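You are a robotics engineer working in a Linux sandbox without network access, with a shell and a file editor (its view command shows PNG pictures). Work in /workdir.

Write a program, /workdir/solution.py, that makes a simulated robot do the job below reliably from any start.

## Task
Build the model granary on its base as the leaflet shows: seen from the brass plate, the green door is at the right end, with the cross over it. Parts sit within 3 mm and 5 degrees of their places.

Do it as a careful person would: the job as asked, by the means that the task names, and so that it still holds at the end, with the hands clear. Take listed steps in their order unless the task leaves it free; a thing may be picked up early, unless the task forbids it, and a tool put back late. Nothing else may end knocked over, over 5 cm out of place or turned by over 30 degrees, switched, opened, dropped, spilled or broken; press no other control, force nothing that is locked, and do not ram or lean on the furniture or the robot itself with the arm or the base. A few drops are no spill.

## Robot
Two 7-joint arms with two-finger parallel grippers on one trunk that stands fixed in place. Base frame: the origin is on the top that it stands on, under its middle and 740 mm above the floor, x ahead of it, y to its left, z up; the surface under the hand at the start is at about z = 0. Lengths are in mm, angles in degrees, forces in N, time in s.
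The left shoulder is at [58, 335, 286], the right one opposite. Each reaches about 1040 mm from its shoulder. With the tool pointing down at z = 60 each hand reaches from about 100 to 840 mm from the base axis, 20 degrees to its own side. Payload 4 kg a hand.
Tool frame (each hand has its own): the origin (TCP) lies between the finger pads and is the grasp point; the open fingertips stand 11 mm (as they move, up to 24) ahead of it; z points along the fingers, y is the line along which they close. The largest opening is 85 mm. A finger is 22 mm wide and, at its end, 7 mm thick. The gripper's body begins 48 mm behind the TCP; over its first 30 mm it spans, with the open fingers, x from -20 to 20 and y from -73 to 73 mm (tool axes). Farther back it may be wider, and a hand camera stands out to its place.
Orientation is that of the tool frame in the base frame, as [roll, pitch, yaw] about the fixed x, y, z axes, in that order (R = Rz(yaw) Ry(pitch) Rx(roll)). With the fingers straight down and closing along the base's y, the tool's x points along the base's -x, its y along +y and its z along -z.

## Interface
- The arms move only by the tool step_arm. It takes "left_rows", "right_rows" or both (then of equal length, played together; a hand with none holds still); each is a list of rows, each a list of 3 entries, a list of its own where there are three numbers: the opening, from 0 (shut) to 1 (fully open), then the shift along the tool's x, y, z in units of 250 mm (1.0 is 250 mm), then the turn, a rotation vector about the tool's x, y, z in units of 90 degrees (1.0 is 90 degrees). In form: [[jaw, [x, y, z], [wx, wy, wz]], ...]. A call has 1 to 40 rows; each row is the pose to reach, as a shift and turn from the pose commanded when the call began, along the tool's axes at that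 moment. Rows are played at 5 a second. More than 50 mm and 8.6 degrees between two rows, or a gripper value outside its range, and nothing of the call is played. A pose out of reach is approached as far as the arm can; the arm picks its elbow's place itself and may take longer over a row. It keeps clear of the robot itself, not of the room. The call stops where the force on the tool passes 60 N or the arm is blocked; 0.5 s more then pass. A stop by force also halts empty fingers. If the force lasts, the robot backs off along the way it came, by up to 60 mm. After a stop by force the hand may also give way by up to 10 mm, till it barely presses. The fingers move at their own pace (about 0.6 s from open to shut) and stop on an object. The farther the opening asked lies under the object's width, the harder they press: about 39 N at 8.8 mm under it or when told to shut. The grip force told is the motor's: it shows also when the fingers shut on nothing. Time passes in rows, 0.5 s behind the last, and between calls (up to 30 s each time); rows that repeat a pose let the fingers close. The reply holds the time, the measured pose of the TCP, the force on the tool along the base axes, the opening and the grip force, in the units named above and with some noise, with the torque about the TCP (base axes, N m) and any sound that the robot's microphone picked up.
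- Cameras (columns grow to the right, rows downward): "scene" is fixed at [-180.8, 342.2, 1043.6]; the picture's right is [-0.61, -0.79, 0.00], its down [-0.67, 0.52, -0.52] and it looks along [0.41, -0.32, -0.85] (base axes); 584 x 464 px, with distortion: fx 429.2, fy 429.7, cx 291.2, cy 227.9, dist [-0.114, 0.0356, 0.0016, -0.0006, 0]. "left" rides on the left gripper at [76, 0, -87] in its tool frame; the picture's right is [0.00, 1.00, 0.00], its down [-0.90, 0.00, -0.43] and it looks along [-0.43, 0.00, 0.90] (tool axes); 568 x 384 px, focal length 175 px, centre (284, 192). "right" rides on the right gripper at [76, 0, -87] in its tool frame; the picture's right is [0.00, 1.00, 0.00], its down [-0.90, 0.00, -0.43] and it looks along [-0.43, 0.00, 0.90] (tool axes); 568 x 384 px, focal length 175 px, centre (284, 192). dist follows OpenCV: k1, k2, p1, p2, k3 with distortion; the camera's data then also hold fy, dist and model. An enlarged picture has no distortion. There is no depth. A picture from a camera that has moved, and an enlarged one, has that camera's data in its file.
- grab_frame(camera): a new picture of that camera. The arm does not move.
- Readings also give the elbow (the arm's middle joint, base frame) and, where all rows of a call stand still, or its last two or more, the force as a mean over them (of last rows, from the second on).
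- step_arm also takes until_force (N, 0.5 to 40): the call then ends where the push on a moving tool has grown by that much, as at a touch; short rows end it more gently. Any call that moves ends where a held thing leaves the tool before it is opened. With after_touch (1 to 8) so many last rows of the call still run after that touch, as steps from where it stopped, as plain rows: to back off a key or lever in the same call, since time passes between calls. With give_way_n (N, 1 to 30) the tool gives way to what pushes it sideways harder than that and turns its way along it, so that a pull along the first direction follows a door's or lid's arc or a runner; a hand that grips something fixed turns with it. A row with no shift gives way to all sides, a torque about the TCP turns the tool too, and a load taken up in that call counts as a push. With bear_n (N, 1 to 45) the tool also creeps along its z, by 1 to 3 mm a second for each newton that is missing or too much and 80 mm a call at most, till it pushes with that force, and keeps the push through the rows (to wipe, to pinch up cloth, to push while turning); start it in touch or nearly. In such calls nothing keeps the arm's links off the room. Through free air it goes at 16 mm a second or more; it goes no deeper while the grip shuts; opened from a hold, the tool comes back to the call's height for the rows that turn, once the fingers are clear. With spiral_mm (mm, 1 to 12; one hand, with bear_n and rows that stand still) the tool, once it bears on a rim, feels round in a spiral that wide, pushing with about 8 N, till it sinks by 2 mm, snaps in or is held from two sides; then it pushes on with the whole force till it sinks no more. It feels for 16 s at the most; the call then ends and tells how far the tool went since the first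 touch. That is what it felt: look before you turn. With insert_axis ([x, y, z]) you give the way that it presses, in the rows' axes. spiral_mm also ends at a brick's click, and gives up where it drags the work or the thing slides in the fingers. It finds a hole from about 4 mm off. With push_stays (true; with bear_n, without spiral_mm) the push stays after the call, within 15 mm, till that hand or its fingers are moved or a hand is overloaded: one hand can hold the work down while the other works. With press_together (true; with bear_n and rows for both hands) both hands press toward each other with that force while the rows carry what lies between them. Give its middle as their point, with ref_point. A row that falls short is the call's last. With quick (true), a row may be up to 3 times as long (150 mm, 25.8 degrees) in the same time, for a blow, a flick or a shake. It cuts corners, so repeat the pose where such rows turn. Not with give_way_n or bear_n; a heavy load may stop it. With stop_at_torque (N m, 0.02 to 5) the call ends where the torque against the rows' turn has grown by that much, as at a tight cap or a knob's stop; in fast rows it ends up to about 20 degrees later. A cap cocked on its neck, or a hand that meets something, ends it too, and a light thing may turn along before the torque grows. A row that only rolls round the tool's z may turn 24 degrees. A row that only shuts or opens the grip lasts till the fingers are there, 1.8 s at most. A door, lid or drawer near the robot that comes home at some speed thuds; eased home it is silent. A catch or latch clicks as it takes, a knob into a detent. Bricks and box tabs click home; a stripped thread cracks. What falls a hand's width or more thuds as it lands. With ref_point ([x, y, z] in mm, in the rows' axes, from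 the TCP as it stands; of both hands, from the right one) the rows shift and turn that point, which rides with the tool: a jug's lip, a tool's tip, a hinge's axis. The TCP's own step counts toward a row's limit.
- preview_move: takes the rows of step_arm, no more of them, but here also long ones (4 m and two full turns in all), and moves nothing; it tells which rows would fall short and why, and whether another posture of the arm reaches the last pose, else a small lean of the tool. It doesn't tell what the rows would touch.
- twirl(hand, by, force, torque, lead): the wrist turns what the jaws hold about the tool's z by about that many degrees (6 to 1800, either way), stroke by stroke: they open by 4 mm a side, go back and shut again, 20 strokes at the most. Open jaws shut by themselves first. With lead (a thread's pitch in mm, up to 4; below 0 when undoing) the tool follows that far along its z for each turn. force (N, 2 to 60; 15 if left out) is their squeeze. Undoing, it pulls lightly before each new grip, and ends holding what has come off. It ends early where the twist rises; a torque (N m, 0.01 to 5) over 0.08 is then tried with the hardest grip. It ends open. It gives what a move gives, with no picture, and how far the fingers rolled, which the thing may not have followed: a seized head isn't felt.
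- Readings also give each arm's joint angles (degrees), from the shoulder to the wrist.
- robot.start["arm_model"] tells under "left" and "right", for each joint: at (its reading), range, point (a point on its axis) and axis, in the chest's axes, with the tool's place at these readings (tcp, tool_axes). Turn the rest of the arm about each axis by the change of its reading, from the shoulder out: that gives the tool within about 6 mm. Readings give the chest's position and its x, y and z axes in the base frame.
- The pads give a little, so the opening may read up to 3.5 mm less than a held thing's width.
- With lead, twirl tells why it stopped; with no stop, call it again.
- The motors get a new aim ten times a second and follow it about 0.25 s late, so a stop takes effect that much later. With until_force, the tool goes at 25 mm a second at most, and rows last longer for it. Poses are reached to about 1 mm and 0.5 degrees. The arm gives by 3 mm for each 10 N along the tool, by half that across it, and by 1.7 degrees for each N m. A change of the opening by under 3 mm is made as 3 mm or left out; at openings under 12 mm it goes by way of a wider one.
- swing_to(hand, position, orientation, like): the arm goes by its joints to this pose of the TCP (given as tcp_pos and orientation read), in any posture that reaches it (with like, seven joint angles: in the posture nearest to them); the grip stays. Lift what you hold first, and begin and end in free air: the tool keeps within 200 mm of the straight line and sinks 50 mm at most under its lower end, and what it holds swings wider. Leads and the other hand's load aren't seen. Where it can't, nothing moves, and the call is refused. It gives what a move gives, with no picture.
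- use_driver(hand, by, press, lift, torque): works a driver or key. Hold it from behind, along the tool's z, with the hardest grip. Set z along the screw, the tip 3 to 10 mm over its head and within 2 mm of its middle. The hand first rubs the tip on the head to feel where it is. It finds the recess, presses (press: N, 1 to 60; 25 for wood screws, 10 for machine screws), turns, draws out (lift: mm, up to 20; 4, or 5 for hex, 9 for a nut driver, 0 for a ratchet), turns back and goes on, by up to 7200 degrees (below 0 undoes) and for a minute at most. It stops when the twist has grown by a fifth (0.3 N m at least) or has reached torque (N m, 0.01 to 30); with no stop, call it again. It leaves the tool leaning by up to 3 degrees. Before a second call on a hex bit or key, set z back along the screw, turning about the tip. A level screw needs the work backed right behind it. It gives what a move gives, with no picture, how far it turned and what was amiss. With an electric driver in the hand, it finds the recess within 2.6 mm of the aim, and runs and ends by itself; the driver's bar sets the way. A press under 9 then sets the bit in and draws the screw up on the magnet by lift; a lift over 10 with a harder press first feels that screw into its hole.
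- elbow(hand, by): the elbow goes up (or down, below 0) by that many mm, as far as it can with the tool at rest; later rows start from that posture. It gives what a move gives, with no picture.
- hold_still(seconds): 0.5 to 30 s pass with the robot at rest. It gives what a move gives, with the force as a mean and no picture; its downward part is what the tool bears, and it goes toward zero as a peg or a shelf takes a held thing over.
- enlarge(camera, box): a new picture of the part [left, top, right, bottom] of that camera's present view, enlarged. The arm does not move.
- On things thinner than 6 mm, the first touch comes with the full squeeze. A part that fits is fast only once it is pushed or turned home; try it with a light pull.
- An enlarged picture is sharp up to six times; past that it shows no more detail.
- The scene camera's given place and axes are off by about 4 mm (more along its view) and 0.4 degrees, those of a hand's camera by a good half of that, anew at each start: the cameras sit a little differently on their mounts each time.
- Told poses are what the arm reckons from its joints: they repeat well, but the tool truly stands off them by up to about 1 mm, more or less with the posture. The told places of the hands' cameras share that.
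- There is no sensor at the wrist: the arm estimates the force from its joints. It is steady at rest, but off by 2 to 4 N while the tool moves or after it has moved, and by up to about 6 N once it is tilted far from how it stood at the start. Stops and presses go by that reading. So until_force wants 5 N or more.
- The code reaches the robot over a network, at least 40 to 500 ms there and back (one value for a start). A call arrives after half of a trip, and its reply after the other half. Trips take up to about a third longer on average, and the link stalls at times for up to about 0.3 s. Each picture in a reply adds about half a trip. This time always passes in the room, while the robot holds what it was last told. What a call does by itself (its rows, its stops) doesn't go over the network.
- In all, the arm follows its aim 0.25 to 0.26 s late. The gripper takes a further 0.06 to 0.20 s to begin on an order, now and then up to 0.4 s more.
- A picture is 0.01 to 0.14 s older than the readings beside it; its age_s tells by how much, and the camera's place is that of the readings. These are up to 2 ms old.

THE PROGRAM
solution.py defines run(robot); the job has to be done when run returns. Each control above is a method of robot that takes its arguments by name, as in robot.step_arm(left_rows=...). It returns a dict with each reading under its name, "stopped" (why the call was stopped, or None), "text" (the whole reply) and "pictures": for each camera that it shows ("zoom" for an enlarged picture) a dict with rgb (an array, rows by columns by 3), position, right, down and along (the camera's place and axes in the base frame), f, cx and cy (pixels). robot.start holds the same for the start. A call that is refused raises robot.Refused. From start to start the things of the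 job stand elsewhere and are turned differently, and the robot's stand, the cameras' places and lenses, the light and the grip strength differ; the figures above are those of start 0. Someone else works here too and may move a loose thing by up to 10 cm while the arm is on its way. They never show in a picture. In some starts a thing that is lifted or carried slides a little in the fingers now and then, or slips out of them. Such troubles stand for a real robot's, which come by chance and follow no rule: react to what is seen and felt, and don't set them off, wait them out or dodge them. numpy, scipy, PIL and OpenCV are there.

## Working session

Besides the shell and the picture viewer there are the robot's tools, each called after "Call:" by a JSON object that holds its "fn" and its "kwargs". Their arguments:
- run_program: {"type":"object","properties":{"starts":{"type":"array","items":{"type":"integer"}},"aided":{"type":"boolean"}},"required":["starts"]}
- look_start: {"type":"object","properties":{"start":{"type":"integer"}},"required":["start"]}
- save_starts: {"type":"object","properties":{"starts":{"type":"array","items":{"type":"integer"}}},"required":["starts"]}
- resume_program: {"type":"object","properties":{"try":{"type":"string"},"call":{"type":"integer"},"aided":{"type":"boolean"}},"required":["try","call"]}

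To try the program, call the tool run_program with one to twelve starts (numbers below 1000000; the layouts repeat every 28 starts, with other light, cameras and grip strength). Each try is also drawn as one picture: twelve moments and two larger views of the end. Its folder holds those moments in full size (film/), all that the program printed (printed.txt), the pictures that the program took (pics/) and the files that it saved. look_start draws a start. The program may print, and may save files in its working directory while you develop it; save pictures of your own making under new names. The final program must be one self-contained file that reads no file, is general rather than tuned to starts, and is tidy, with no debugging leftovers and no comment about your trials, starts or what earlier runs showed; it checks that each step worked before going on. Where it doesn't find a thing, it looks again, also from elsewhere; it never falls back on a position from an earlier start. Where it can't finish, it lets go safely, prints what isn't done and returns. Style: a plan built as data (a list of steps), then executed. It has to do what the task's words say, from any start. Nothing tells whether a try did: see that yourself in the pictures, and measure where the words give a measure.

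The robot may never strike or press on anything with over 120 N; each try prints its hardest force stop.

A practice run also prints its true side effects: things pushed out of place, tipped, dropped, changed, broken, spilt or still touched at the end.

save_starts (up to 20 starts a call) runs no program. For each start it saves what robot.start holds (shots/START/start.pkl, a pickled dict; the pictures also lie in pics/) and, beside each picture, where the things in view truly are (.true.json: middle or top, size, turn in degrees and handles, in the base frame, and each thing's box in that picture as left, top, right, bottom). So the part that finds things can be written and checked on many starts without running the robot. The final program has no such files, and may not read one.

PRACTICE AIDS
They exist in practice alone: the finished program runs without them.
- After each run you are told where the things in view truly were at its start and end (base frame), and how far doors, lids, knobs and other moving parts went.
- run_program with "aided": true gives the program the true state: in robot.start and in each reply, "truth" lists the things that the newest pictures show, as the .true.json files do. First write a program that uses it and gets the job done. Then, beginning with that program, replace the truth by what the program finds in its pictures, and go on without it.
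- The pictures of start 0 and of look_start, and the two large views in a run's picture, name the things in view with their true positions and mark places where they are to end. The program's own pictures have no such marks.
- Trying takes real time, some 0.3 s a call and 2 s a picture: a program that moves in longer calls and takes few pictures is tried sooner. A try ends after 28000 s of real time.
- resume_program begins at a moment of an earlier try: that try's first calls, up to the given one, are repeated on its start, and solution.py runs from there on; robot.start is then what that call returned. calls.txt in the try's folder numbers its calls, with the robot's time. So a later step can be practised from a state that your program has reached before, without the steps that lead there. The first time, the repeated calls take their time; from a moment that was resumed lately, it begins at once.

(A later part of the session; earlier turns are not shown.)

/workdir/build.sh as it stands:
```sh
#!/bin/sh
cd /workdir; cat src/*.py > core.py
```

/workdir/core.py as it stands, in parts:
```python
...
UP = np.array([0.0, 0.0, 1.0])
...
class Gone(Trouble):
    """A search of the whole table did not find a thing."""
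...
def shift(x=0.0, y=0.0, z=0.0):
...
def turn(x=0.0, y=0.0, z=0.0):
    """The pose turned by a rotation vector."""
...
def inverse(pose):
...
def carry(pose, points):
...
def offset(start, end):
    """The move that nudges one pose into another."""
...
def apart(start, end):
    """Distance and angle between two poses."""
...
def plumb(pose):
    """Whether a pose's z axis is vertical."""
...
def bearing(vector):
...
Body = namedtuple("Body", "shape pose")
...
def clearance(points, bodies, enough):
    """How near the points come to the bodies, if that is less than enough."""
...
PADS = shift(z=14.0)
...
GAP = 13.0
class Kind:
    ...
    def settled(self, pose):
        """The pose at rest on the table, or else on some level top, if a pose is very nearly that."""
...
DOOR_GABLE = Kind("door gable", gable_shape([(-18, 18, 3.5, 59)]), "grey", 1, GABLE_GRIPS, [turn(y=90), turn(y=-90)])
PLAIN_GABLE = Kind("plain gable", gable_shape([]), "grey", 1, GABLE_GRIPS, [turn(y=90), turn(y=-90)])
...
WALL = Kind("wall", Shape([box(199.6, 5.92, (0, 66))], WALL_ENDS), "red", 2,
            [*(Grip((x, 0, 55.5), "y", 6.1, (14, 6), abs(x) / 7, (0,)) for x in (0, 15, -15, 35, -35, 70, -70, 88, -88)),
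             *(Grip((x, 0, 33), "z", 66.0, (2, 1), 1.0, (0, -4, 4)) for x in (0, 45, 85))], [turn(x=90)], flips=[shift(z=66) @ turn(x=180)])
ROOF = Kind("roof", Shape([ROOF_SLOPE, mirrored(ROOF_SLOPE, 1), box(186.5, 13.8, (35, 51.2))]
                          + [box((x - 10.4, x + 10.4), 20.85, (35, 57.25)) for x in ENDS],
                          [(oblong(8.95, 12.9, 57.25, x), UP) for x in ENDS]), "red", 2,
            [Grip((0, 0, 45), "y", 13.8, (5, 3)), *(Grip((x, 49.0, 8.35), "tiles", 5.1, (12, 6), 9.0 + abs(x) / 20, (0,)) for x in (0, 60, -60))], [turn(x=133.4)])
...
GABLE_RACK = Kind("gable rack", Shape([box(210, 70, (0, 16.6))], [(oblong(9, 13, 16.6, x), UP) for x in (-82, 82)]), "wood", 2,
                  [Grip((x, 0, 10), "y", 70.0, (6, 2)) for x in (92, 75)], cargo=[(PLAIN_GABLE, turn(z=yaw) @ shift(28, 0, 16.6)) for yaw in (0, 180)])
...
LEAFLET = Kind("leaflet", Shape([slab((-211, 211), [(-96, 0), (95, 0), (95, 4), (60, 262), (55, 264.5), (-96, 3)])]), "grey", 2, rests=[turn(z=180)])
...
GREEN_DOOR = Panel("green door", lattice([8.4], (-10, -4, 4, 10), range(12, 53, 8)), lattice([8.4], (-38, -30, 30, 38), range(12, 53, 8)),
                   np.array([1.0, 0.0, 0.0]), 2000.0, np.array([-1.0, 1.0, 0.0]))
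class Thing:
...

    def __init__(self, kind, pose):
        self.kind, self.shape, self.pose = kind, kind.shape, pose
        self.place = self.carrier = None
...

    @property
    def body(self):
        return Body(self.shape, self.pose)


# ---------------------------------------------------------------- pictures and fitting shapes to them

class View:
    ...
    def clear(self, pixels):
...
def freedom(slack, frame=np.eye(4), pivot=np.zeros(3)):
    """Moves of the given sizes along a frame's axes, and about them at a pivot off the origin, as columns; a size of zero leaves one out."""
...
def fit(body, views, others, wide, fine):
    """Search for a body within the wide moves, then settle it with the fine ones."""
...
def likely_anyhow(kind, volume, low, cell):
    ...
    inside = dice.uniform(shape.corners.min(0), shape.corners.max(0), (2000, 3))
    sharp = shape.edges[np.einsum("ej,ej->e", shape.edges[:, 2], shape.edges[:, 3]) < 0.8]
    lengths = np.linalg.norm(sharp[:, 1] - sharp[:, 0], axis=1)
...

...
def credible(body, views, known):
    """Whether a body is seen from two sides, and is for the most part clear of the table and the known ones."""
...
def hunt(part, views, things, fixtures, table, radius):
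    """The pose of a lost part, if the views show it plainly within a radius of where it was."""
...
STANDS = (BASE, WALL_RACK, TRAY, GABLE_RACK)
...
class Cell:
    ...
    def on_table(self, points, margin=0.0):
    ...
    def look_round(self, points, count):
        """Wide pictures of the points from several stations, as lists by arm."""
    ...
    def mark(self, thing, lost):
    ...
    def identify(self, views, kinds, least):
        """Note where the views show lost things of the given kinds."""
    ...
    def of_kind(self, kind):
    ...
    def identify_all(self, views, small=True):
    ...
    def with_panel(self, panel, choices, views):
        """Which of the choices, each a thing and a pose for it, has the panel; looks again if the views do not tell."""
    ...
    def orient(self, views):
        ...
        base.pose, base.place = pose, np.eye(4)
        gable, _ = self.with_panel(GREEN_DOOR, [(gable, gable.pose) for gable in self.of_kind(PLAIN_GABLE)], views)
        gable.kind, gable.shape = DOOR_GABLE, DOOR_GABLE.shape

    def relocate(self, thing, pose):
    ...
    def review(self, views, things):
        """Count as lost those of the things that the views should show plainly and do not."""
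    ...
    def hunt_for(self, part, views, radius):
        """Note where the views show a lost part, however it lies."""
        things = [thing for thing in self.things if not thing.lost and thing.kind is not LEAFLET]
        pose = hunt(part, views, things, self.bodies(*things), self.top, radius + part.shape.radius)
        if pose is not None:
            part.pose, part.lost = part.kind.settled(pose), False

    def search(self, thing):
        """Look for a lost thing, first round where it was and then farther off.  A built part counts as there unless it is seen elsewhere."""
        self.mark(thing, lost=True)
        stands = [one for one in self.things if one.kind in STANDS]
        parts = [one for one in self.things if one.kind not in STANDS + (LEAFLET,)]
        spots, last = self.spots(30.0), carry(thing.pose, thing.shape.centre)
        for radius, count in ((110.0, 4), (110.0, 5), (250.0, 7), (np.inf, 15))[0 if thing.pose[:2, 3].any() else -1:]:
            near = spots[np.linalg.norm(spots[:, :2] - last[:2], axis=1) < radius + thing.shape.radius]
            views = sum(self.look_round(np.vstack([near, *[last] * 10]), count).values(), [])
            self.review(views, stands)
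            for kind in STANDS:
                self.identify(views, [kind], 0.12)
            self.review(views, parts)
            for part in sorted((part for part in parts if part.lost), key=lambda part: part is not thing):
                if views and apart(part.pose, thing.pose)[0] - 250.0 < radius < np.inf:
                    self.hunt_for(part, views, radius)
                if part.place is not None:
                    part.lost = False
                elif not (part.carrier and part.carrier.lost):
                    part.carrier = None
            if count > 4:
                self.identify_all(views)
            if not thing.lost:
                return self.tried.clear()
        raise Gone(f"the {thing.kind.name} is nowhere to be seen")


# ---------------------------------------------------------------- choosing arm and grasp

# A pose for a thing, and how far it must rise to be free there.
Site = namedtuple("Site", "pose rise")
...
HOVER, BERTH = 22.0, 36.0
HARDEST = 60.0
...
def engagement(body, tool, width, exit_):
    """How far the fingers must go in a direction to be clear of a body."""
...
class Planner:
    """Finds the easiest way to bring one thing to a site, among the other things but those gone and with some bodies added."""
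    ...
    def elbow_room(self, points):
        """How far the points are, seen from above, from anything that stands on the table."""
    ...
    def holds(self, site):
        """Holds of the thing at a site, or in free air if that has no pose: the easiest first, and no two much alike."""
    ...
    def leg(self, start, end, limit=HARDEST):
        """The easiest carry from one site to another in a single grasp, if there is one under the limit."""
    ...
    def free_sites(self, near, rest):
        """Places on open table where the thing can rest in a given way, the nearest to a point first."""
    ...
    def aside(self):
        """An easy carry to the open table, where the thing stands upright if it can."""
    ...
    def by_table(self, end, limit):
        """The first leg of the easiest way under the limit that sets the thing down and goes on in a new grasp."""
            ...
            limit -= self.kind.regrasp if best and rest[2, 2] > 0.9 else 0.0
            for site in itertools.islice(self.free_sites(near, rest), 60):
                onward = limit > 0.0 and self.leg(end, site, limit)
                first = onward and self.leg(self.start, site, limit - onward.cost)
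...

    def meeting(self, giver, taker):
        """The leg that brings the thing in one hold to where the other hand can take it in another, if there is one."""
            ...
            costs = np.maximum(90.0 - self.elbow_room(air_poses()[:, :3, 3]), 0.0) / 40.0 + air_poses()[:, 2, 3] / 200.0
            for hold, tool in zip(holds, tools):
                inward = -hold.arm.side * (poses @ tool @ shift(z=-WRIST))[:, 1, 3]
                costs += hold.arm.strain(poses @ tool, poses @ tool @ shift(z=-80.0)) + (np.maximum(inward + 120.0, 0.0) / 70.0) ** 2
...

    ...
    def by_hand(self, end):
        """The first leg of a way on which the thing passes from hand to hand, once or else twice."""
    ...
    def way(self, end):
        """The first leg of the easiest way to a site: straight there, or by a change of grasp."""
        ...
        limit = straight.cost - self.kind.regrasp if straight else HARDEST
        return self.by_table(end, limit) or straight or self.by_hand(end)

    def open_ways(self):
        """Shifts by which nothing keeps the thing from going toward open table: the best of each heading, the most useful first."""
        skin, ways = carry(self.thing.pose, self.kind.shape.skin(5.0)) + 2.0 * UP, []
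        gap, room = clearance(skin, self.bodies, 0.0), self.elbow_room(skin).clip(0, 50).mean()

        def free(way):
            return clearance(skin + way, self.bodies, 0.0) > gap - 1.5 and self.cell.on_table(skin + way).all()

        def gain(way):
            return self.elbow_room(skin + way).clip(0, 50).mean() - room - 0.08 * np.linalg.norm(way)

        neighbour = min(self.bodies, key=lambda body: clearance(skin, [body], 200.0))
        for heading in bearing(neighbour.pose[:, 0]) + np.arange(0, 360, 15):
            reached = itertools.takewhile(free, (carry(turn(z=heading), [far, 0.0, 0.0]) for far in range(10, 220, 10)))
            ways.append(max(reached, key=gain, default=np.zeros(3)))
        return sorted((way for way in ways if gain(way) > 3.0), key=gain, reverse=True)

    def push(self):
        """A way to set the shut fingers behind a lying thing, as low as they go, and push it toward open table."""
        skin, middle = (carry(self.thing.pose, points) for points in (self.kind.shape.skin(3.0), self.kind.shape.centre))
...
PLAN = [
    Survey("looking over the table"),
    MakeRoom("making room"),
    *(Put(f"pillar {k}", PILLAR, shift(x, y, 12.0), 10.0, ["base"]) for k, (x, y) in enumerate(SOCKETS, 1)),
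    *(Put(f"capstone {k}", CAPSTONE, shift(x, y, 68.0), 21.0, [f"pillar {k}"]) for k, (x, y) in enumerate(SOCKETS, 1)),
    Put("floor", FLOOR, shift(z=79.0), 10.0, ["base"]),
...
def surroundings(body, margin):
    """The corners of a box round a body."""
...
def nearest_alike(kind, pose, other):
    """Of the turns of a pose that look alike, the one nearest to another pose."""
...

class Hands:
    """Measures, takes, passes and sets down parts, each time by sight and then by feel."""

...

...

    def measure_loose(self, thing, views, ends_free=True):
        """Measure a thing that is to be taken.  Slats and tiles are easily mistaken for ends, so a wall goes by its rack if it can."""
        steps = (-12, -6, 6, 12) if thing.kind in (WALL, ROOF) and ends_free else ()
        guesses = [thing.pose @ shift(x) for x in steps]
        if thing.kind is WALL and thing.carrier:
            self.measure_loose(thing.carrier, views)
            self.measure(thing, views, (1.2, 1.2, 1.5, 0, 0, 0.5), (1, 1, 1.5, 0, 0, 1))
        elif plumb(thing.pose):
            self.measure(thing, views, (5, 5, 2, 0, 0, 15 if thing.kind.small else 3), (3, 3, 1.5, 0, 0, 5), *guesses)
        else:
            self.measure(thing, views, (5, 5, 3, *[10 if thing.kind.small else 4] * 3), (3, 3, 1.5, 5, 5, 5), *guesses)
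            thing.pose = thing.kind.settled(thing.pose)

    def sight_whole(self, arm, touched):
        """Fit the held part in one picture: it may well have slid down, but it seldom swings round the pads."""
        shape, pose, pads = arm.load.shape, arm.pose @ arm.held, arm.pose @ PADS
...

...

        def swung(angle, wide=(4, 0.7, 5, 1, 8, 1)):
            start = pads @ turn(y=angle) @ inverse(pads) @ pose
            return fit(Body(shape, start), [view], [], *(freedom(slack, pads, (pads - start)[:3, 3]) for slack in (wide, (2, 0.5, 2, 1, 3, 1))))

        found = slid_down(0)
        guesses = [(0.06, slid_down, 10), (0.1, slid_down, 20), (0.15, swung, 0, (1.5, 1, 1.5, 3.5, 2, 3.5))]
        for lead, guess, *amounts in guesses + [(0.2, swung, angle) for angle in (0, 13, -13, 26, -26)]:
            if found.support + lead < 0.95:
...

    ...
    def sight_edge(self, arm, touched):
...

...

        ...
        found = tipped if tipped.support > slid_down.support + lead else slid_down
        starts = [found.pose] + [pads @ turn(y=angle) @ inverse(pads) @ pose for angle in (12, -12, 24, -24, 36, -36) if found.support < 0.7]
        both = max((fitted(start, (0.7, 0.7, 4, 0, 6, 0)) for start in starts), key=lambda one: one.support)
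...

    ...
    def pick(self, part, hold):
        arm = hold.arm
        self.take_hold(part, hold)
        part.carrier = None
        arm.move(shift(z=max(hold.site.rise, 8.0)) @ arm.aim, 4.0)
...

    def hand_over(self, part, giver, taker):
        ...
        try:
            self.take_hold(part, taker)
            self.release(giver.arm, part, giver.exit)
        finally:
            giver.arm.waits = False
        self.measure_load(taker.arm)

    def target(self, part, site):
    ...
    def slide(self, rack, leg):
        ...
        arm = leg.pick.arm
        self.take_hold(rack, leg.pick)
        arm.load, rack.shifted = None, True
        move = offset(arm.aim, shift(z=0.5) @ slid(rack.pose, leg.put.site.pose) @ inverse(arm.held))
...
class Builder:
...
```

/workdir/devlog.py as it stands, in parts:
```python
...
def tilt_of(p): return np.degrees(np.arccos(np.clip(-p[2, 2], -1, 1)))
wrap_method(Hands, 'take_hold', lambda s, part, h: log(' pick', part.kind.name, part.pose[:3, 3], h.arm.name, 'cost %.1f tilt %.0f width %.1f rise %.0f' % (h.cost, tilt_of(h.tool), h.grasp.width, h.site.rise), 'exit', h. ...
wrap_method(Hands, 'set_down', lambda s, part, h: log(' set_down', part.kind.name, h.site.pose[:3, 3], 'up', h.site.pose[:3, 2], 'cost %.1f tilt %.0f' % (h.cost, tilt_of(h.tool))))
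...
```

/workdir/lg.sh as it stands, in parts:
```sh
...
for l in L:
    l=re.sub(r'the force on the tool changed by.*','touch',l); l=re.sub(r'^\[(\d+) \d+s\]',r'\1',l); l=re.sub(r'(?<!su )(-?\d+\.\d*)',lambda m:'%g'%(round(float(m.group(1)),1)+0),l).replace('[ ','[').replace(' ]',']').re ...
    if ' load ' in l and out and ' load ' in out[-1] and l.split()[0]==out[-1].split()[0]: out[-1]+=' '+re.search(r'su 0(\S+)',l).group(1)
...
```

View /workdir/v/a.png

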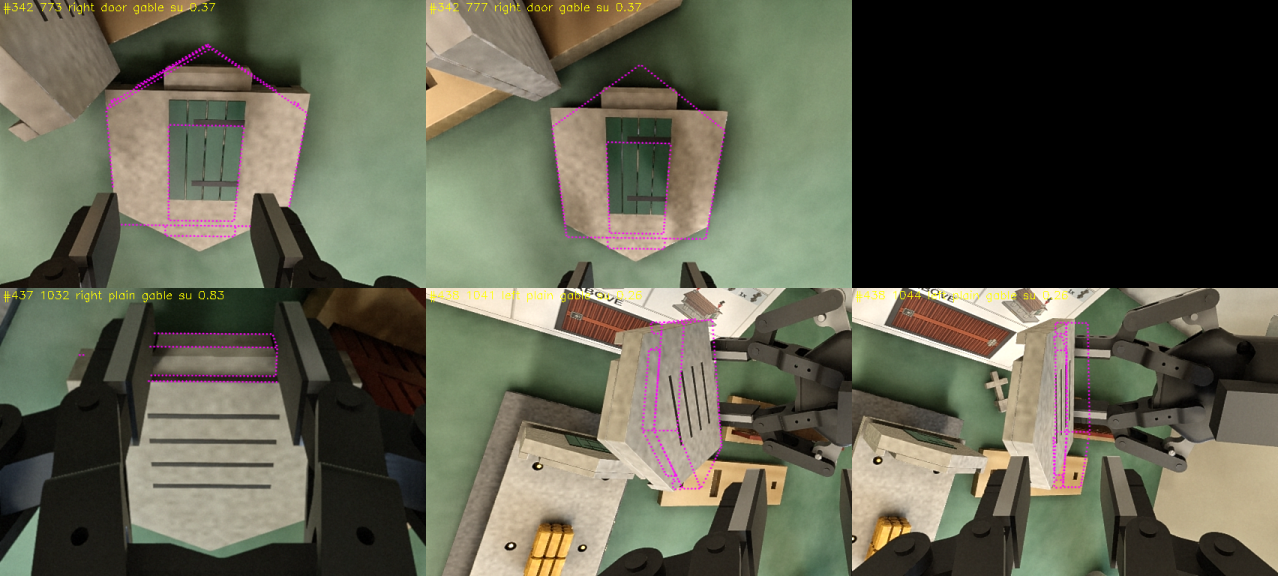

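```bash
cd /workdir; export OMP_NUM_THREADS=1; ./lg.sh 047_start88 612 880 | grep -v "home_in\|fit#\|jaw\|descend" | head; ls runs/047_start88/states | tail -9 | tr '\n' ' '; cat > t91.py <<'EOF'
from rs import *
import dev
b=state('047_start88','0724'); c=b.cell
V=sum(views_of('047_start88',b,724,770).values(),[]); print(len(V),[(t.kind.name,t.lost,t.pose[:3,3].round()) for t in c.things if 'gable' in t.kind.name])
ims=crops(V,[520,-380,30],[t.body for t in c.of_kind(GABLE_RACK)],half=105,sc=1)
cv2.imwrite('v/a.png',cv2.resize(np.hstack(ims[:4]),None,fx=1.5,fy=1.5)[...,::-1])
EOF
python3 t91.py; grep -n "def draw" -A12 dev.py | head -20
```

```text
615 FORCED DROP
616 step_arm STOP the held thing left the tool []
616 SLIP floor at [477 -205.2 161.1] width 15.5
616 PRINT floor: the floor slipped out of the fingers
618 search floor [477 -205.2 161.1]
639 found floor [454.1 -239.1 33.3] up [0 0.1 -1] lost ['gable rack', 'door gable']
650 search floor [430.7 -305 33.3]
668 found floor [454.9 -261.7 32.5] up [0 0 -1] lost ['gable rack', 'door gable']
668 clear_way floor []
675 search floor [420.6 -309.9 32.5]
0691_floor.pkl 0707_floor.pkl 0724_door_gable.pkl 0724_recover.pkl 0874_door_gable.pkl 0874_recover.pkl 1017_door_gable.pkl 1017_recover.pkl 1162_end.pkl 13 [('gable rack', False, array([ 446., -297.,    0.])), ('plain gable', False, array([ 520., -376.,   26.])), ('door gable', True, array([ 472., -287.,   17.]))]
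9:def draw(v,bodies,sc=1,others=(),col=(255,0,255),gain=1.0):
10-    im=cv2.resize(v.rgb,None,fx=sc,fy=sc,interpolation=cv2.INTER_CUBIC) if sc!=1 else v.rgb.copy()
11-    if gain!=1: im=np.clip(im*float(gain),0,255).astype(np.uint8)
12-    for b in bodies:
13-        P,_=edge_points(b,v,[o for o in bodies if o is not b]+list(others),5.0/sc)
14-        for u in v.project(P): cv2.circle(im,tuple(np.round(((u+.5)*sc-.5)*8).astype(int)),5,col,-1,cv2.LINE_AA,3)
15-    cv2.putText(im,getattr(v,'name',''),(3,14),0,.5,(255,255,0),1)
16-    return im
17-def sheet(ims,n,out='v/a.png',sc=1):
18-    ims=list(ims)
19-    while len(ims)%n: ims.append(ims[0]*0)
20-    im=np.vstack([np.hstack(ims[i:i+n]) for i in range(0,len(ims),n)])
21-    if sc!=1: im=cv2.resize(im,None,fx=sc,fy=sc,interpolation=cv2.INTER_AREA)
```

View /workdir/v/a.png

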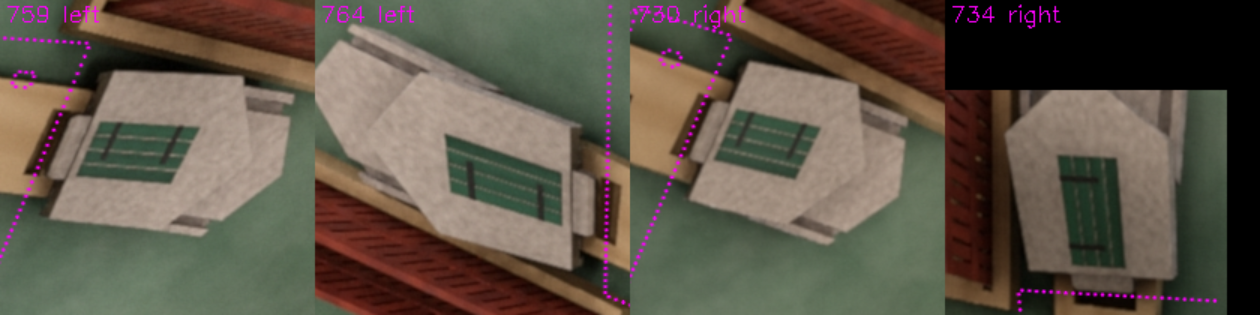

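```bash
cd /workdir; export OMP_NUM_THREADS=1; cat > t91.py <<'EOF'
from rs import *
import dev,time
b=state('047_start88','0874'); c=b.cell
V=sum(views_of('047_start88',b,874,895).values(),[]); print(len(V),[(t.kind.name,t.lost,t.pose[:3,3].round(),t.pose[:3,2].round(2)) for t in c.things if 'gable' in t.kind.name])
B=[t.body for t in c.things if 'gable' in t.kind.name and not t.lost]
for t in c.things:
    if 'gable' in t.kind.name and not t.lost: f=fit(t.body,V,c.bodies(t),None,freedom((2,2,1,0,0,1))); print(t.kind.name,f.support,f.count)
ims=crops(V,[520,-380,30],B,half=105,sc=1)
cv2.imwrite('v/a.png',cv2.resize(np.hstack(ims[:4]),None,fx=1.5,fy=1.5)[...,::-1])
EOF
python3 t91.py; sed -n 60,119p src/g_find.py
```

```text
6 [('gable rack', True, array([ 446., -297.,    0.]), array([0., 0., 1.])), ('plain gable', False, array([ 520., -376.,   26.]), array([ 0.31, -0.95, -0.  ])), ('door gable', True, array([ 472., -287.,   17.]), array([0., 0., 1.]))]
plain gable 0.4900608418356087 570
    layers = np.ravel_multi_index((probes[:, 3].astype(int), probes[:, 2].astype(int), pad, pad), padded.shape)

    def scores(cells, yaw):
        steps = np.round(carry(turn(z=yaw), probes[:, :3])[:, :2] / grid.cell).astype(int)
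        starts = cells @ [1, padded.shape[3]]
        return sum(padded.ravel()[starts + step] * weight for step, weight in zip(layers + steps @ [1, padded.shape[3]], probes[:, 4] / 40))

    stride = 1 if extent < 60 else 3
    used = np.unique(probes[probes[:, 3] > 0, 2]).astype(int)
    cells = np.argwhere(maps[1:, used, ::stride, ::stride].max((0, 1)) > 12)[:, ::-1] * stride
    span = 360.0 / kind.turns if rest[2, 2] > 0.99 else 360.0
    yaws = np.arange(0.0, span, 15.0 if extent < 60 else 5.0)
    table = np.array([scores(cells, yaw) for yaw in yaws])
    found = []
    while len(found) < count and table.size and table.max() > 0.3:
        k, cell = np.unravel_index(table.argmax(), table.shape)
        found.append(shift(*(grid.low + cells[cell] * grid.cell)) @ turn(z=yaws[k]) @ shift(*-middle) @ rest)
        table[:, np.linalg.norm(cells - cells[cell], axis=1) * grid.cell < max(18.0, extent / 2)] = 0.0
    return found


def likeness(body, views, images):
    """How well a body's silhouette covers one unexplained patch in the views: 1 for a perfect match."""
    hit = missed = 0.0
    for view, image in zip(views, images):
        pixels = view.project(carry(body.pose, body.shape.corners))
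        if view.shows(pixels).any():
            low, high = np.maximum(pixels.min(0) - 8, 0).astype(int), (pixels.max(0) + 9).astype(int)
            window = np.s_[low[1]:high[1], low[0]:high[0]]
            inside, table, thing = view.silhouette([body])[window], image[window][..., 0] / 100, image[window][..., 1:].sum(-1) / 100
            core = ndimage.binary_erosion(inside)
            ring = ndimage.binary_dilation(inside, iterations=6) & ~ndimage.binary_dilation(inside, iterations=2)
            hit += thing[inside].sum()
            missed += 3 * table[core].sum() + 1.5 * thing[ring].sum()
    return hit / (hit + missed + 100.0)


def bareness(body, views, greens):
    """What share of a body's outline the views fill with bare table, apart from some bodies that have its colour."""
    insides = [ndimage.binary_erosion(view.silhouette([body])) & ~view.silhouette(view.screens + greens) for view in views]
    return sum(paints(view)[inside, 0].sum() for view, inside in zip(views, insides)) / (100.0 * sum(map(np.sum, insides)) + 1e4)


def overlap(body, others):
    """Whether a body reaches well into one of the others."""
    points = carry(body.pose, body.shape.skin(5.0))
    return cdist(spheres([body])[0], spheres(others)[0]).min() < 6.0 or any(
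        min(clearance(points, [other], 0.0), clearance(carry(other.pose, other.shape.skin(5.0)), [body], 0.0))
        < -2.0 - 0.04 * body.shape.radius for other in others)


def recognise(wanted, views, known, table, least):
    """Those of the wanted kinds of thing that the views show beside the known bodies, at least so plainly."""
    grid = Grid(table.shape.corners.min(0)[:2], table.shape.corners.max(0)[:2], 2.5)
    images = [unexplained(view, known, table) for view in views]
    maps = evidence(images, views, grid)
    guesses = []
    for kind in dict.fromkeys(wanted):
        for rest in (rest for rest in kind.attitudes if rest[2, 2] > -0.99):
            upright = rest[2, 2] > 0.99
```

View /workdir/v/a.png

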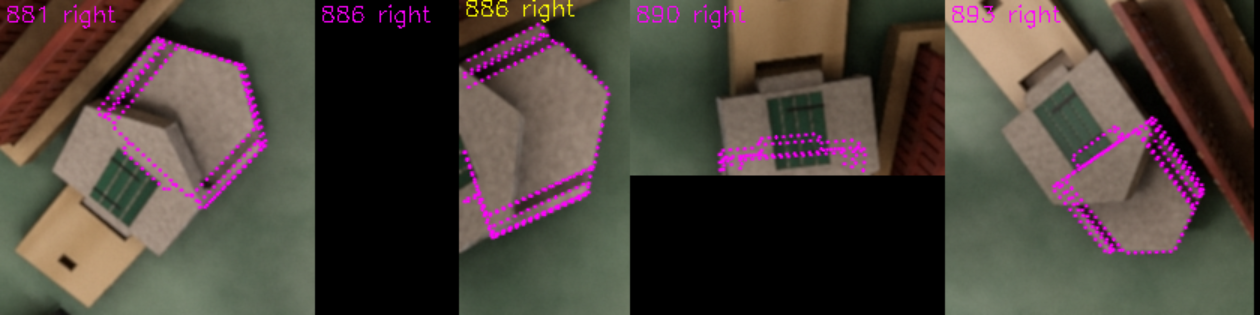

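```bash
cd /workdir; export OMP_NUM_THREADS=1; python3 - <<'EOF'
from ed import *
sub('g','''    sharp = shape.edges[np.einsum''','''    if kind is DOOR_GABLE:
        inside = inside[cdist(inside[:, 1:], GREEN_DOOR.inner[:, 1:]).min(1) > 13.0]
    sharp = shape.edges[np.einsum''')
func('h','search','''
    def search(self, thing):
        """Look for a lost thing, first round where it was and then farther off.  Stands and built parts count as there unless seen elsewhere."""
        self.mark(thing, lost=True)
        stands = [one for one in self.things if one.kind in STANDS]
        parts = [one for one in self.things if one.kind not in STANDS + (LEAFLET,)]
        spots, last = self.spots(30.0), carry(thing.pose, thing.shape.centre)
        for radius, count in ((110.0, 4), (110.0, 5), (250.0, 7), (np.inf, 15))[0 if thing.pose[:2, 3].any() else -1:]:
            near = spots[np.linalg.norm(spots[:, :2] - last[:2], axis=1) < radius + thing.shape.radius]
            views = sum(self.look_round(np.vstack([near, *[last] * 10]), count).values(), [])
            if thing in parts and thing.carrier is None:
                self.hunt_for(thing, views, radius)
            self.review(views, stands)
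            for stand in stands:
                self.identify(views, [stand.kind], 0.12)
                stand.lost &= stand is thing or not stand.pose[:2, 3].any()
            self.review(views, parts)
            for part in sorted((part for part in parts if part.lost), key=lambda part: part is not thing):
                if apart(part.pose, thing.pose)[0] < radius + 250.0:
                    self.hunt_for(part, views, radius)
                if part.place is not None:
                    part.lost = False
                elif not (part.carrier and part.carrier.lost):
                    part.carrier = None
            if count > 4:
                self.identify_all(views)
            if not thing.lost:
                return self.tried.clear()
        raise Gone(f"the {thing.kind.name} is nowhere to be seen")
''')
sub('h','''        pose = hunt(part, views, things, self.bodies(*things), self.top, radius + part.shape.radius)
''','''        pose = hunt(part, views, things, self.bodies(*things), self.top, radius + part.shape.radius) if views and radius < np.inf else None
''')
func('k','measure_loose','''
    def measure_loose(self, thing, views, ends_free=True):
        """Measure a thing that is to be taken.  Slats and tiles are easily mistaken for ends, so a wall goes by its rack if it can."""
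        steps = (-12, -6, 6, 12) if thing.kind in (WALL, ROOF) and ends_free else ()
        guesses = [thing.pose @ shift(x) for x in steps]
        guesses += [swung(arm, angle) for arm in self.cell.arms if arm.load is thing for angle in range(-70, 71, 10)]
        if thing.kind is WALL and thing.carrier:
            self.measure_loose(thing.carrier, views)
            self.measure(thing, views, (1.2, 1.2, 1.5, 0, 0, 0.5), (1, 1, 1.5, 0, 0, 1))
        elif plumb(thing.pose):
            self.measure(thing, views, (5, 5, 2, 0, 0, 15 if thing.kind.small else 3), (3, 3, 1.5, 0, 0, 5), *guesses)
        else:
            self.measure(thing, views, (5, 5, 3, *[10 if thing.kind.small else 4] * 3), (3, 3, 1.5, 5, 5, 5), *guesses)
            thing.pose = thing.kind.settled(thing.pose)
''')
sub('k','''class Hands:
''','''def swung(arm, angle):
    """The held part's pose after a swing round the pads."""
    return arm.pose @ PADS @ turn(y=angle) @ inverse(PADS) @ arm.held


class Hands:
''')
sub('k','''        def swung(angle, wide=(4, 0.7, 5, 1, 8, 1)):
            start = pads @ turn(y=angle) @ inverse(pads) @ pose
''','''        def swung_by(angle, wide=(4, 0.7, 5, 1, 8, 1)):
            start = swung(arm, angle)
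''')
sub('k','(0.15, swung, 0,','(0.15, swung_by, 0,')
sub('k','(0.2, swung, angle)','(0.2, swung_by, angle)')
sub('k','[pads @ turn(y=angle) @ inverse(pads) @ pose for angle in (12,','[swung(arm, angle) for angle in (12,')
EOF
sh build.sh; cat > t92.py <<'EOF'
from rs import *
import dev,time
b=state('047_start87','1032'); c=b.cell; L,R=c.arms
V=views_of('047_start87',b,1040,1044)[L]; d=V[-1].extra
for a,(p,e,w) in zip(c.arms,d['arms']): a.pose,a.elbow,a.width=p,e,w
for v in V: v.screens=v.screens[:2]
part=R.load; R.waits=True; part.pose=old=R.pose@R.held
others=c.bodies(part)+R.bodies()
for a in range(-70,71,10):
    f=fit(Body(part.shape,swung(R,a)),V,others,freedom((5,5,3,4,4,4)),freedom((3,3,1.5,5,5,5))); print(a,round(f.support,2),end='; ')
b.hands.measure_loose(part,V); print(offset(inverse(R.pose)@old,inverse(R.pose)@part.pose))
b=state('047_start88','0874'); c=b.cell
V=sum(views_of('047_start88',b,874,895).values(),[]); g=[t for t in c.things if t.kind is DOOR_GABLE][0]
c.hunt_for(g,V,110.); print(g.lost,g.pose.round(2))
b=state('047_start85','0738'); c=b.cell
V=sum(views_of('047_start85',b,740,764).values(),[]); g=[t for t in c.things if t.kind is DOOR_GABLE][0]; g.lost=True
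c.hunt_for(g,V,110.); print(g.lost,g.pose.round(2))
EOF
python3 t92.py
```

```text
-70 0.27; -60 0.26; -50 0.24; -40 0.27; -30 0.25; -20 0.31; -10 0.3; 0 0.27; 10 0.62; 20 0.62; 30 0.33; 40 0.28; 50 0.27; 60 0.29; 70 0.28; [ 0.61  0.47  2.56  0.01 13.27  0.38]
True [[   0.93   -0.37    0.    471.67]
 [   0.37    0.93    0.   -286.73]
 [   0.      0.      1.     16.6 ]
 [   0.      0.      0.      1.  ]]
False [[  -0.      0.2    -0.98  417.56]
 [   0.      0.98    0.2  -454.51]
 [   1.     -0.     -0.      8.  ]
 [   0.      0.      0.      1.  ]]
```

```bash
cd /workdir; export OMP_NUM_THREADS=1; cat > t92.py <<'EOF'
from rs import *
import rs,time
b=state('047_start88','0616'); c=b.cell; rack0=c.of_kind(GABLE_RACK)[0].pose
for lo,hi in ((724,745),(745,770),(874,895)):
  for known in (1,0):
    b=state('047_start88','0874'); c=b.cell
    r=[t for t in c.things if t.kind is GABLE_RACK][0]; r.pose,r.lost=rack0,False
    V=sum(views_of('047_start88',b,lo,hi).values(),[]); g=[t for t in c.things if t.kind is DOOR_GABLE][0]; p=c.of_kind(PLAIN_GABLE)[0]
    p.lost=not known
    c.hunt_for(g,V,110.); print(len(V),known,g.lost,g.pose[:3,3].round(),g.pose[:3,2].round(2),g.pose[:3,0].round(2))
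    true=shift(506,-327,32)@turn(z=107)@turn(y=-80)
    for s in ((5,5,6,15,15,15),(2,2,3,6,6,6)): f=fit(Body(g.shape,true),V,c.bodies(g),freedom(s),freedom((3,3,3,8,8,8))); true=f.pose
    print('  true',f.support,f.count,true[:3,3].round(),true[:3,2].round(2),credible(Body(g.shape,true),V,c.bodies(g)))
EOF
python3 t92.py
```

```text
7 1 False [ 502. -325.   25.] [ 0.35 -0.89  0.29] [-0.09  0.27  0.96]
  true 0.5761420992960447 856 [ 502. -325.   25.] [ 0.35 -0.89  0.29] True
7 0 True [ 472. -287.   17.] [0. 0. 1.] [0.93 0.37 0.  ]
  true 0.5761844766569202 857 [ 502. -325.   25.] [ 0.35 -0.89  0.29] True
6 1 False [ 502. -325.   24.] [ 0.34 -0.89  0.29] [-0.08  0.28  0.96]
  true 0.6126902356035608 551 [ 502. -325.   25.] [ 0.34 -0.89  0.29] True
6 0 False [ 521. -375.   30.] [ 0.28 -0.96 -0.07] [-0.03  0.06 -1.  ]
  true 0.6114943220685997 552 [ 502. -325.   25.] [ 0.34 -0.89  0.29] True
6 1 False [ 502. -326.   26.] [ 0.34 -0.89  0.29] [-0.09  0.27  0.96]
  true 0.6146811110451549 528 [ 502. -326.   27.] [ 0.34 -0.9   0.28] True
6 0 False [ 520. -376.   26.] [ 0.3  -0.95 -0.  ] [-0.  0. -1.]
  true 0.6146811110451549 528 [ 502. -326.   27.] [ 0.34 -0.9   0.28] True
```

```bash
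cd /workdir; export OMP_NUM_THREADS=1; grep -n "\.shape *=\|'shape'\|\.shape," devlog.py | head -5; python3 - <<'EOF'
from ed import *
sub('c','''self.kind, self.shape, self.pose = kind, kind.shape, pose''','''self.kind, self.pose = kind, pose''')
sub('c','''    @property
    def body(self):''','''    @property
    def shape(self):
        return self.kind.shape

    @property
    def body(self):''')
sub('h','''        gable, _ = self.with_panel(GREEN_DOOR, [(gable, gable.pose) for gable in self.of_kind(PLAIN_GABLE)], views)
        gable.kind, gable.shape = DOOR_GABLE, DOOR_GABLE.shape
''','''        self.tell_gables(self.of_kind(PLAIN_GABLE), views)

    def tell_gables(self, gables, views):
        with_door, _ = self.with_panel(GREEN_DOOR, [(gable, gable.pose) for gable in gables], views)
        for gable in gables:
            gable.kind = DOOR_GABLE if gable is with_door else PLAIN_GABLE
''')
sub('h','''            if not thing.lost:
                return self.tried.clear()
''','''            if not thing.lost:
                fallen = [gable for gable in self.of_kind(DOOR_GABLE) + self.of_kind(PLAIN_GABLE) if not plumb(gable.pose)]
                with contextlib.suppress(Trouble):
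                    if len(fallen) == 2:
                        self.tell_gables(fallen, views)
                return self.tried.clear()
''')
func('k','take_hold','''
    def reach_for(self, thing, hold):
        """Bring the open hand up to a thing, and measure that."""
        arm = hold.arm
        depth = engagement(thing.body, hold.tool, hold.grasp.width, hold.exit)
        arm.set_jaw(hold.grasp.width + GAP)
        views = self.approach(arm, hold.tool, (max(depth, 0.0) + HOVER) * hold.exit, [thing], surroundings(thing.body, 18.0))
        self.measure_loose(thing, views, hold.site.rise < 30.0)
        thing.pose = nearest_alike(thing.kind, thing.pose, hold.site.pose)
''')
sub('k','''        self.take_hold(part, hold)
''','''        self.reach_for(part, hold)
        self.shut_on(part, hold)
''')
sub('k','''            self.take_hold(part, taker)
''','''            self.reach_for(part, taker)
            giver.arm.held = inverse(giver.arm.pose) @ part.pose
            self.target(part, giver.site)
            self.shut_on(part, taker)
''')
sub('k','''            giver.arm.waits = False
''','''            giver.arm.waits = False
            part.unwanted |= part.doubts >= 2
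''')
sub('k','''        self.take_hold(rack, leg.pick)
''','''        self.reach_for(rack, leg.pick)
        self.shut_on(rack, leg.pick)
''')
sub('i','''            for hold, tool in zip(holds, tools):
                inward''','''            lever = np.cross(tools[0][:3, 1], self.kind.shape.centre - (tools[0] @ PADS)[:3, 3])
            costs += np.minimum(abs(poses[:, 2, :3] @ lever) / 15.0, 3.0)
            for hold, tool in zip(holds, tools):
                inward''')
func('i','open_ways','''
    def open_ways(self):
        """Shifts by which nothing keeps the thing from going toward open table: the best of each heading, the most useful first."""
        skin, ways = carry(self.thing.pose, self.kind.shape.skin(5.0)) + 2.0 * UP, []
        gap = clearance(skin, self.bodies, 0.0)

        def free(way):
            return clearance(skin + way, self.bodies, 0.0) > gap - 1.5 and self.cell.on_table(skin + way).all()

        def gain(way):
            before, after = (self.elbow_room(points).clip(0, 55) for points in (skin, skin + way))
            return (after - before).mean() + after.min() - before.min() - 0.12 * np.linalg.norm(way)

        neighbour = min(self.bodies, key=lambda body: clearance(skin, [body], 200.0))
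        for heading in bearing(neighbour.pose[:, 0]) + np.arange(0, 360, 15):
            reached = itertools.takewhile(free, (carry(turn(z=heading), [far, 0.0, 0.0]) for far in range(10, 260, 10)))
            ways.append(max(reached, key=gain, default=np.zeros(3)))
        return sorted((way for way in ways if gain(way) > 3.0), key=gain, reverse=True)
''')
EOF
sed -i 's/take_hold/reach_for/' devlog.py; sed -i "s/replace('swung','load')/replace('swung_by','load').replace('swung','load')/" lg.sh; sh build.sh; cat > mc2.py <<'EOF'
"failing landings again, following pushes and neighbours as if they went to plan"
from rs import *
import time
for f in sorted(glob.glob('/workdir/v/mc_'+sys.argv[1]+'.pkl')):
    run,st,k,pose=pickle.load(open(f,'rb')); b=state(run,st); c=b.cell; step=PLAN[b.done]; site=b.site(step); part=c.things[k]
    part.pose,part.carrier=pose,None; out=[]; t=time.time()
    for _ in range(4):
        pl=Planner(c,part)
        if pl.way(site): out.append('ok'); break
        if leg:=pl.aside(): out.append('aside'); part.pose=leg.put.site.pose; continue
        def push(p,leg): out.append('push%.0f'%apart(leg.pick.tool,leg.put.tool)[0]); p.pose=shift(*(leg.put.tool-leg.pick.tool)[:3,3])@p.pose
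        b.hands.push=push
        try: b.clear_way(part)
        except Trouble: out.append('STUCK ways %d near %s'%(len(pl.open_ways()),[(o.kind.name,round(g)) for o in c.things if o is not part and (g:=clearance(carry(part.pose,part.shape.skin(5.)),[o.body],99.))<70])); break
        for o in c.things:
            if o.unwanted:
                o.unwanted=False; leg=Planner(c,o).aside(); out.append('move '+o.kind.name+('' if leg else ' FAIL'))
                if leg: o.pose=leg.put.site.pose; o.carrier=None
    if len(out)>2 or out[-1]!='ok': print(f[14:-4],out,'%.0fs'%(time.time()-t),flush=True)
EOF
(python3 mc2.py '1_*'; python3 mc2.py '3_*start6*') > /tmp/m1.txt 2>&1 & (python3 mc2.py '2_*'; python3 mc2.py '3_*start7*') > /tmp/m2.txt 2>&1; wait; cat /tmp/m1.txt /tmp/m2.txt | cut -c1-220
```

```text
83:    return dict(calls=CALLS[0], done=b.done, things=[(t.kind.name, t.pose, t.place, ix(t.carrier)) for t in T], lost=[t.lost for t in T], more=[{k: v for k, v in t.__dict__.items() if k not in ('kind', 'shape', 'carrier')} for t in T], built={n: ix(t) for n, t in b.built.items()},
Still running in the background as job /tmp/bash_jobs.1000/f424e1ae5470 (pid 12100).
```

```bash
cat /tmp/m1.txt /tmp/m2.txt | cut -c1-220; ls /workdir/v/mc_*.pkl | wc -l
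```

```text
1_041_start68_pinnacle ['push10', "STUCK ways 0 near [('leaflet', 58)]"] 5s
1_041_start69_back_wall ['push10', "STUCK ways 0 near [('base', 10), ('roof', 37), ('gable rack', 33), ('pillar', 39), ('pillar', 39), ('pillar', 38), ('capstone', 62), ('capstone', 62), ('capstone', 62), ('cross', 11)]"
1_041_start69_pinnacle ['aside', 'aside', 'aside', 'ok'] 81s
1_041_start71_pinnacle ["STUCK ways 8 near [('leaflet', 17), ('wall rack', 22)]"] 20s
1_041_start72_back_wall ['push30', "STUCK ways 0 near [('leaflet', 56), ('pinnacle', 41)]"] 6s
3_041_start65_pinnacle ['aside', 'aside', 'ok'] 60s
3_041_start67_door_gable ["STUCK ways 0 near [('base', 47), ('pinnacle', 57)]"] 3s
3_041_start67_pinnacle ['move cross', 'move roof', 'move wall', 'move wall'] 109s
3_041_start69_pinnacle ['aside', 'aside', 'aside', 'aside'] 94s
3_041_start69_plain_gable ['push10', "STUCK ways 6 near [('base', 14), ('floor', 63), ('gable rack', 11), ('pillar', 58), ('pillar', 58), ('capstone', 59), ('capstone', 55), ('pinnacle', 60), ('door gable', 65)]"] 64s
2_041_start64_door_gable ["STUCK ways 0 near [('leaflet', 64), ('base', 6), ('floor', 63), ('wall rack', 69), ('gable rack', 10), ('pillar', 66), ('pillar', 35), ('capstone', 52), ('cross', 15)]"] 2s
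2_041_start65_door_gable ["STUCK ways 1 near [('leaflet', 65), ('base', 10), ('floor', 63), ('wall rack', 17), ('gable rack', 10), ('pillar', 63), ('pillar', 54), ('capstone', 55), ('pinnacle', 8), ('wall', 69), ('wall',
2_041_start65_pinnacle ['aside', 'aside', 'aside', 'aside'] 106s
2_041_start67_door_gable ['push30', "STUCK ways 0 near [('base', 49), ('floor', 70), ('pinnacle', 59)]"] 4s
2_041_start67_pinnacle ['push40', 'aside', 'aside', 'ok'] 84s
2_041_start69_door_gable ['push10', "STUCK ways 7 near [('base', 8), ('floor', 63), ('gable rack', 9), ('pillar', 37), ('pillar', 58), ('capstone', 52), ('cross', 46)]"] 79s
2_041_start69_pinnacle ['aside', 'aside', 'aside', 'aside'] 86s
2_041_start74_door_gable ['push50', "STUCK ways 0 near [('base', 44), ('floor', 67)]"] 9s
2_041_start74_pinnacle ['aside', 'aside', 'aside', 'aside'] 79s
3_041_start74_pinnacle ['aside', 'aside', 'aside', 'aside'] 75s
54
```

```bash
cd /workdir; export OMP_NUM_THREADS=1; grep "pinnacle" /tmp/mc1.txt | grep ASIDE | cut -c1-80; cat > t93.py <<'EOF'
from rs import *
def case(n):
    run,st,k,pose=pickle.load(open('/workdir/v/mc_%s.pkl'%n,'rb')); b=state(run,st); c=b.cell; part=c.things[k]; part.pose,part.carrier=pose,None
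    return b,c,part,b.site(PLAN[b.done]),Planner(c,part)
if __name__=='__main__':
  for n in ('2_041_start65_pinnacle','2_041_start74_pinnacle','3_041_start69_pinnacle'):
    b,c,part,end,pl=case(n); print(n,part.pose[:3,3].round(),end.pose[:3,3].round(),'start',[(h.arm.name,round(h.cost)) for h in pl.holds(pl.start)][:3],'end',[(h.arm.name,round(h.cost),round(float(h.tool[2,2]),2)) for h in pl.holds(end)][:5])
    near=(part.pose[:3,3]+end.pose[:3,3])/2
    for rest in part.kind.rests:
        S=list(itertools.islice(pl.free_sites(near,rest),60)); print('  ',len({tuple((s.pose[:2,3]/40).round()) for s in S}),''.join('.ofB'[bool(pl.leg(end,s))+2*bool(pl.leg(pl.start,s))] for s in S))
EOF
python3 t93.py
```

```text
041_start66 pinnacle 2 ASIDE 34s [ 424. -121.    0.] [-72.  72.] gap 0
041_start69 pinnacle 1 ASIDE 27s [ 195. -242.    0.] [  84. -160.] gap 61
041_start70 pinnacle 1 ASIDE 19s [ 350. -457.    0.] [   4. -152.] gap 50
041_start65 pinnacle 2 ASIDE 24s [ 509. -373.   -0.] [ 95. 114.] gap 23
041_start69 pinnacle 1 ASIDE 19s [ 159. -136.    0.] [ -28. -166.] gap 92
041_start74 pinnacle 1 ASIDE 19s [ 545. -413.    0.] [-126.  163.] gap 37
041_start64 pinnacle 2 ASIDE 27s [ 332. -172.    0.] [   1. -259.] gap 2
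041_start65 pinnacle 2 ASIDE 21s [ 536. -108.    0.] [-169.  147.] gap 30
041_start69 pinnacle 1 ASIDE 30s [ 217. -267.    0.] [ 113. -145.] gap 73
041_start74 pinnacle 1 ASIDE 18s [ 490. -381.    0.] [-79. 121.] gap 0
2_041_start65_pinnacle [ 509. -373.   10.] [ 391. -177.  197.] start [('right', 1), ('right', 4)] end [('right', 3, -1.0), ('right', 3, -1.0), ('left', 4, -1.0), ('left', 4, -1.0), ('right', 5, -0.94)]
   14 oooooooooooooooooooooooooooooooooooooooooooooooooooooooooooo
   36 ooooooooooooooooooooo.oooo.o...oooo....ooooo..oooooooooooooo
   35 fffffffffffffffffff.fffffffff..fff..fffffff...f...fffff...ff
2_041_start74_pinnacle [ 545. -413.   10.] [ 493. -257.  197.] start [('right', 0), ('right', 0), ('right', 1)] end [('right', 3, -1.0), ('right', 3, -1.0), ('right', 5, -0.94), ('right', 5, -0.94), ('right', 5, -0.94)]
   13 oooooooooooooooooooooooooo..oooooooooooooooooooooooooooooo..
   38 ffffffffffffffffffff...ffffffff.ffffffffffffffffffffffff...f
   38 .ooooooo.o.ooooooooo...oooooooo.oooooooooooooooooo.o.ooo...o
3_041_start69_pinnacle [ 217. -267.   10.] [299. -19. 197.] start [('left', 5), ('right', 6), ('left', 7)] end [('left', 3, -1.0), ('left', 3, -1.0), ('right', 3, -1.0), ('right', 3, -1.0), ('left', 5, -0.94)]
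   11 oooooooooooooooooooooooooooooooooooooooooooooooooooooooooooo
   31 f.fff.ff..f.fffffffffffffffffffffffffffff.ffffff..fffffff.ff
   31 ............................................................
```

```bash
cd /workdir; export OMP_NUM_THREADS=1; python3 - <<'EOF'
from ed import *
sub('i','.clip(0, 55) for points','.clip(0, 85) for points')
sub('i','''            for site in itertools.islice(self.free_sites(near, rest), 60):
                onward''','''            for count, site in enumerate(self.free_sites(near, rest)):
                if count >= (200 if limit == HARDEST and self.kind.small else 60):
                    break
                onward''')
sub('i','''    def meeting(self''','''    def by_standing(self, end):
        """The first leg of a way on which the thing is laid down anew, and then stood up."""
        sites = itertools.islice(self.free_sites(self.thing.pose[:3, 3], self.kind.rests[0]), 0, 100, 25)
        return next(filter(None, (self.by_table(site, HARDEST) for site in sites if self.leg(end, site))), None)

    def meeting(self''')
sub('i','or straight or self.by_hand(end)','or straight or self.by_hand(end) or self.by_standing(end)')
EOF
sh build.sh; mkdir -p v/old; cat /tmp/m1.txt /tmp/m2.txt | cut -d' ' -f1 > /tmp/keep; for f in v/mc_*.pkl; do n=$(basename $f .pkl); grep -qx ${n#mc_} /tmp/keep || mv $f v/old/; done; sed -i "s/    if len(out)>2 or out\[-1\]!='ok': print/    print/" mc2.py
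(python3 mc2.py '1_*'; python3 mc2.py '3_*start6*') > /tmp/m1.txt 2>&1 & (python3 mc2.py '2_*'; python3 mc2.py '3_*start7*') > /tmp/m2.txt 2>&1; wait; cat /tmp/m1.txt /tmp/m2.txt | cut -c1-150
```

```text
Still running in the background as job /tmp/bash_jobs.1000/4f3ba9c12bd5 (pid 12261).
```

```bash
cat /tmp/m1.txt /tmp/m2.txt | cut -c1-130
```

```text
1_041_start68_pinnacle ['push40', 'STUCK ways 0 near []'] 8s
1_041_start69_back_wall ['push10', "STUCK ways 0 near [('base', 10), ('roof', 37), ('gable rack', 33), ('pillar', 39), ('pillar', 
1_041_start69_pinnacle ['ok'] 104s
1_041_start71_pinnacle ["STUCK ways 8 near [('leaflet', 17), ('wall rack', 22)]"] 18s
1_041_start72_back_wall ['push70', 'STUCK ways 0 near []'] 6s
3_041_start65_pinnacle ['ok'] 61s
3_041_start67_door_gable ['push40', "STUCK ways 0 near [('base', 54)]"] 6s
3_041_start67_pinnacle ['move cross', 'move roof', 'move wall', 'move wall'] 100s
3_041_start69_pinnacle ['aside', 'ok'] 399s
3_041_start69_plain_gable ['push10', "STUCK ways 6 near [('base', 14), ('floor', 63), ('gable rack', 11), ('pillar', 58), ('pillar
2_041_start64_door_gable ["STUCK ways 0 near [('leaflet', 64), ('base', 6), ('floor', 63), ('wall rack', 69), ('gable rack', 10), 
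2_041_start65_door_gable ["STUCK ways 1 near [('leaflet', 65), ('base', 10), ('floor', 63), ('wall rack', 17), ('gable rack', 10),
2_041_start65_pinnacle ['ok'] 60s
2_041_start67_door_gable ['push200', 'STUCK ways 0 near []'] 4s
2_041_start67_pinnacle ['push60', 'ok'] 46s
2_041_start69_door_gable ['push10', "STUCK ways 7 near [('base', 8), ('floor', 63), ('gable rack', 9), ('pillar', 37), ('pillar', 
2_041_start69_pinnacle ['ok'] 59s
2_041_start74_door_gable ['push80', "STUCK ways 0 near [('base', 65)]"] 9s
2_041_start74_pinnacle ['ok'] 63s
3_041_start74_pinnacle ['ok'] 111s
```

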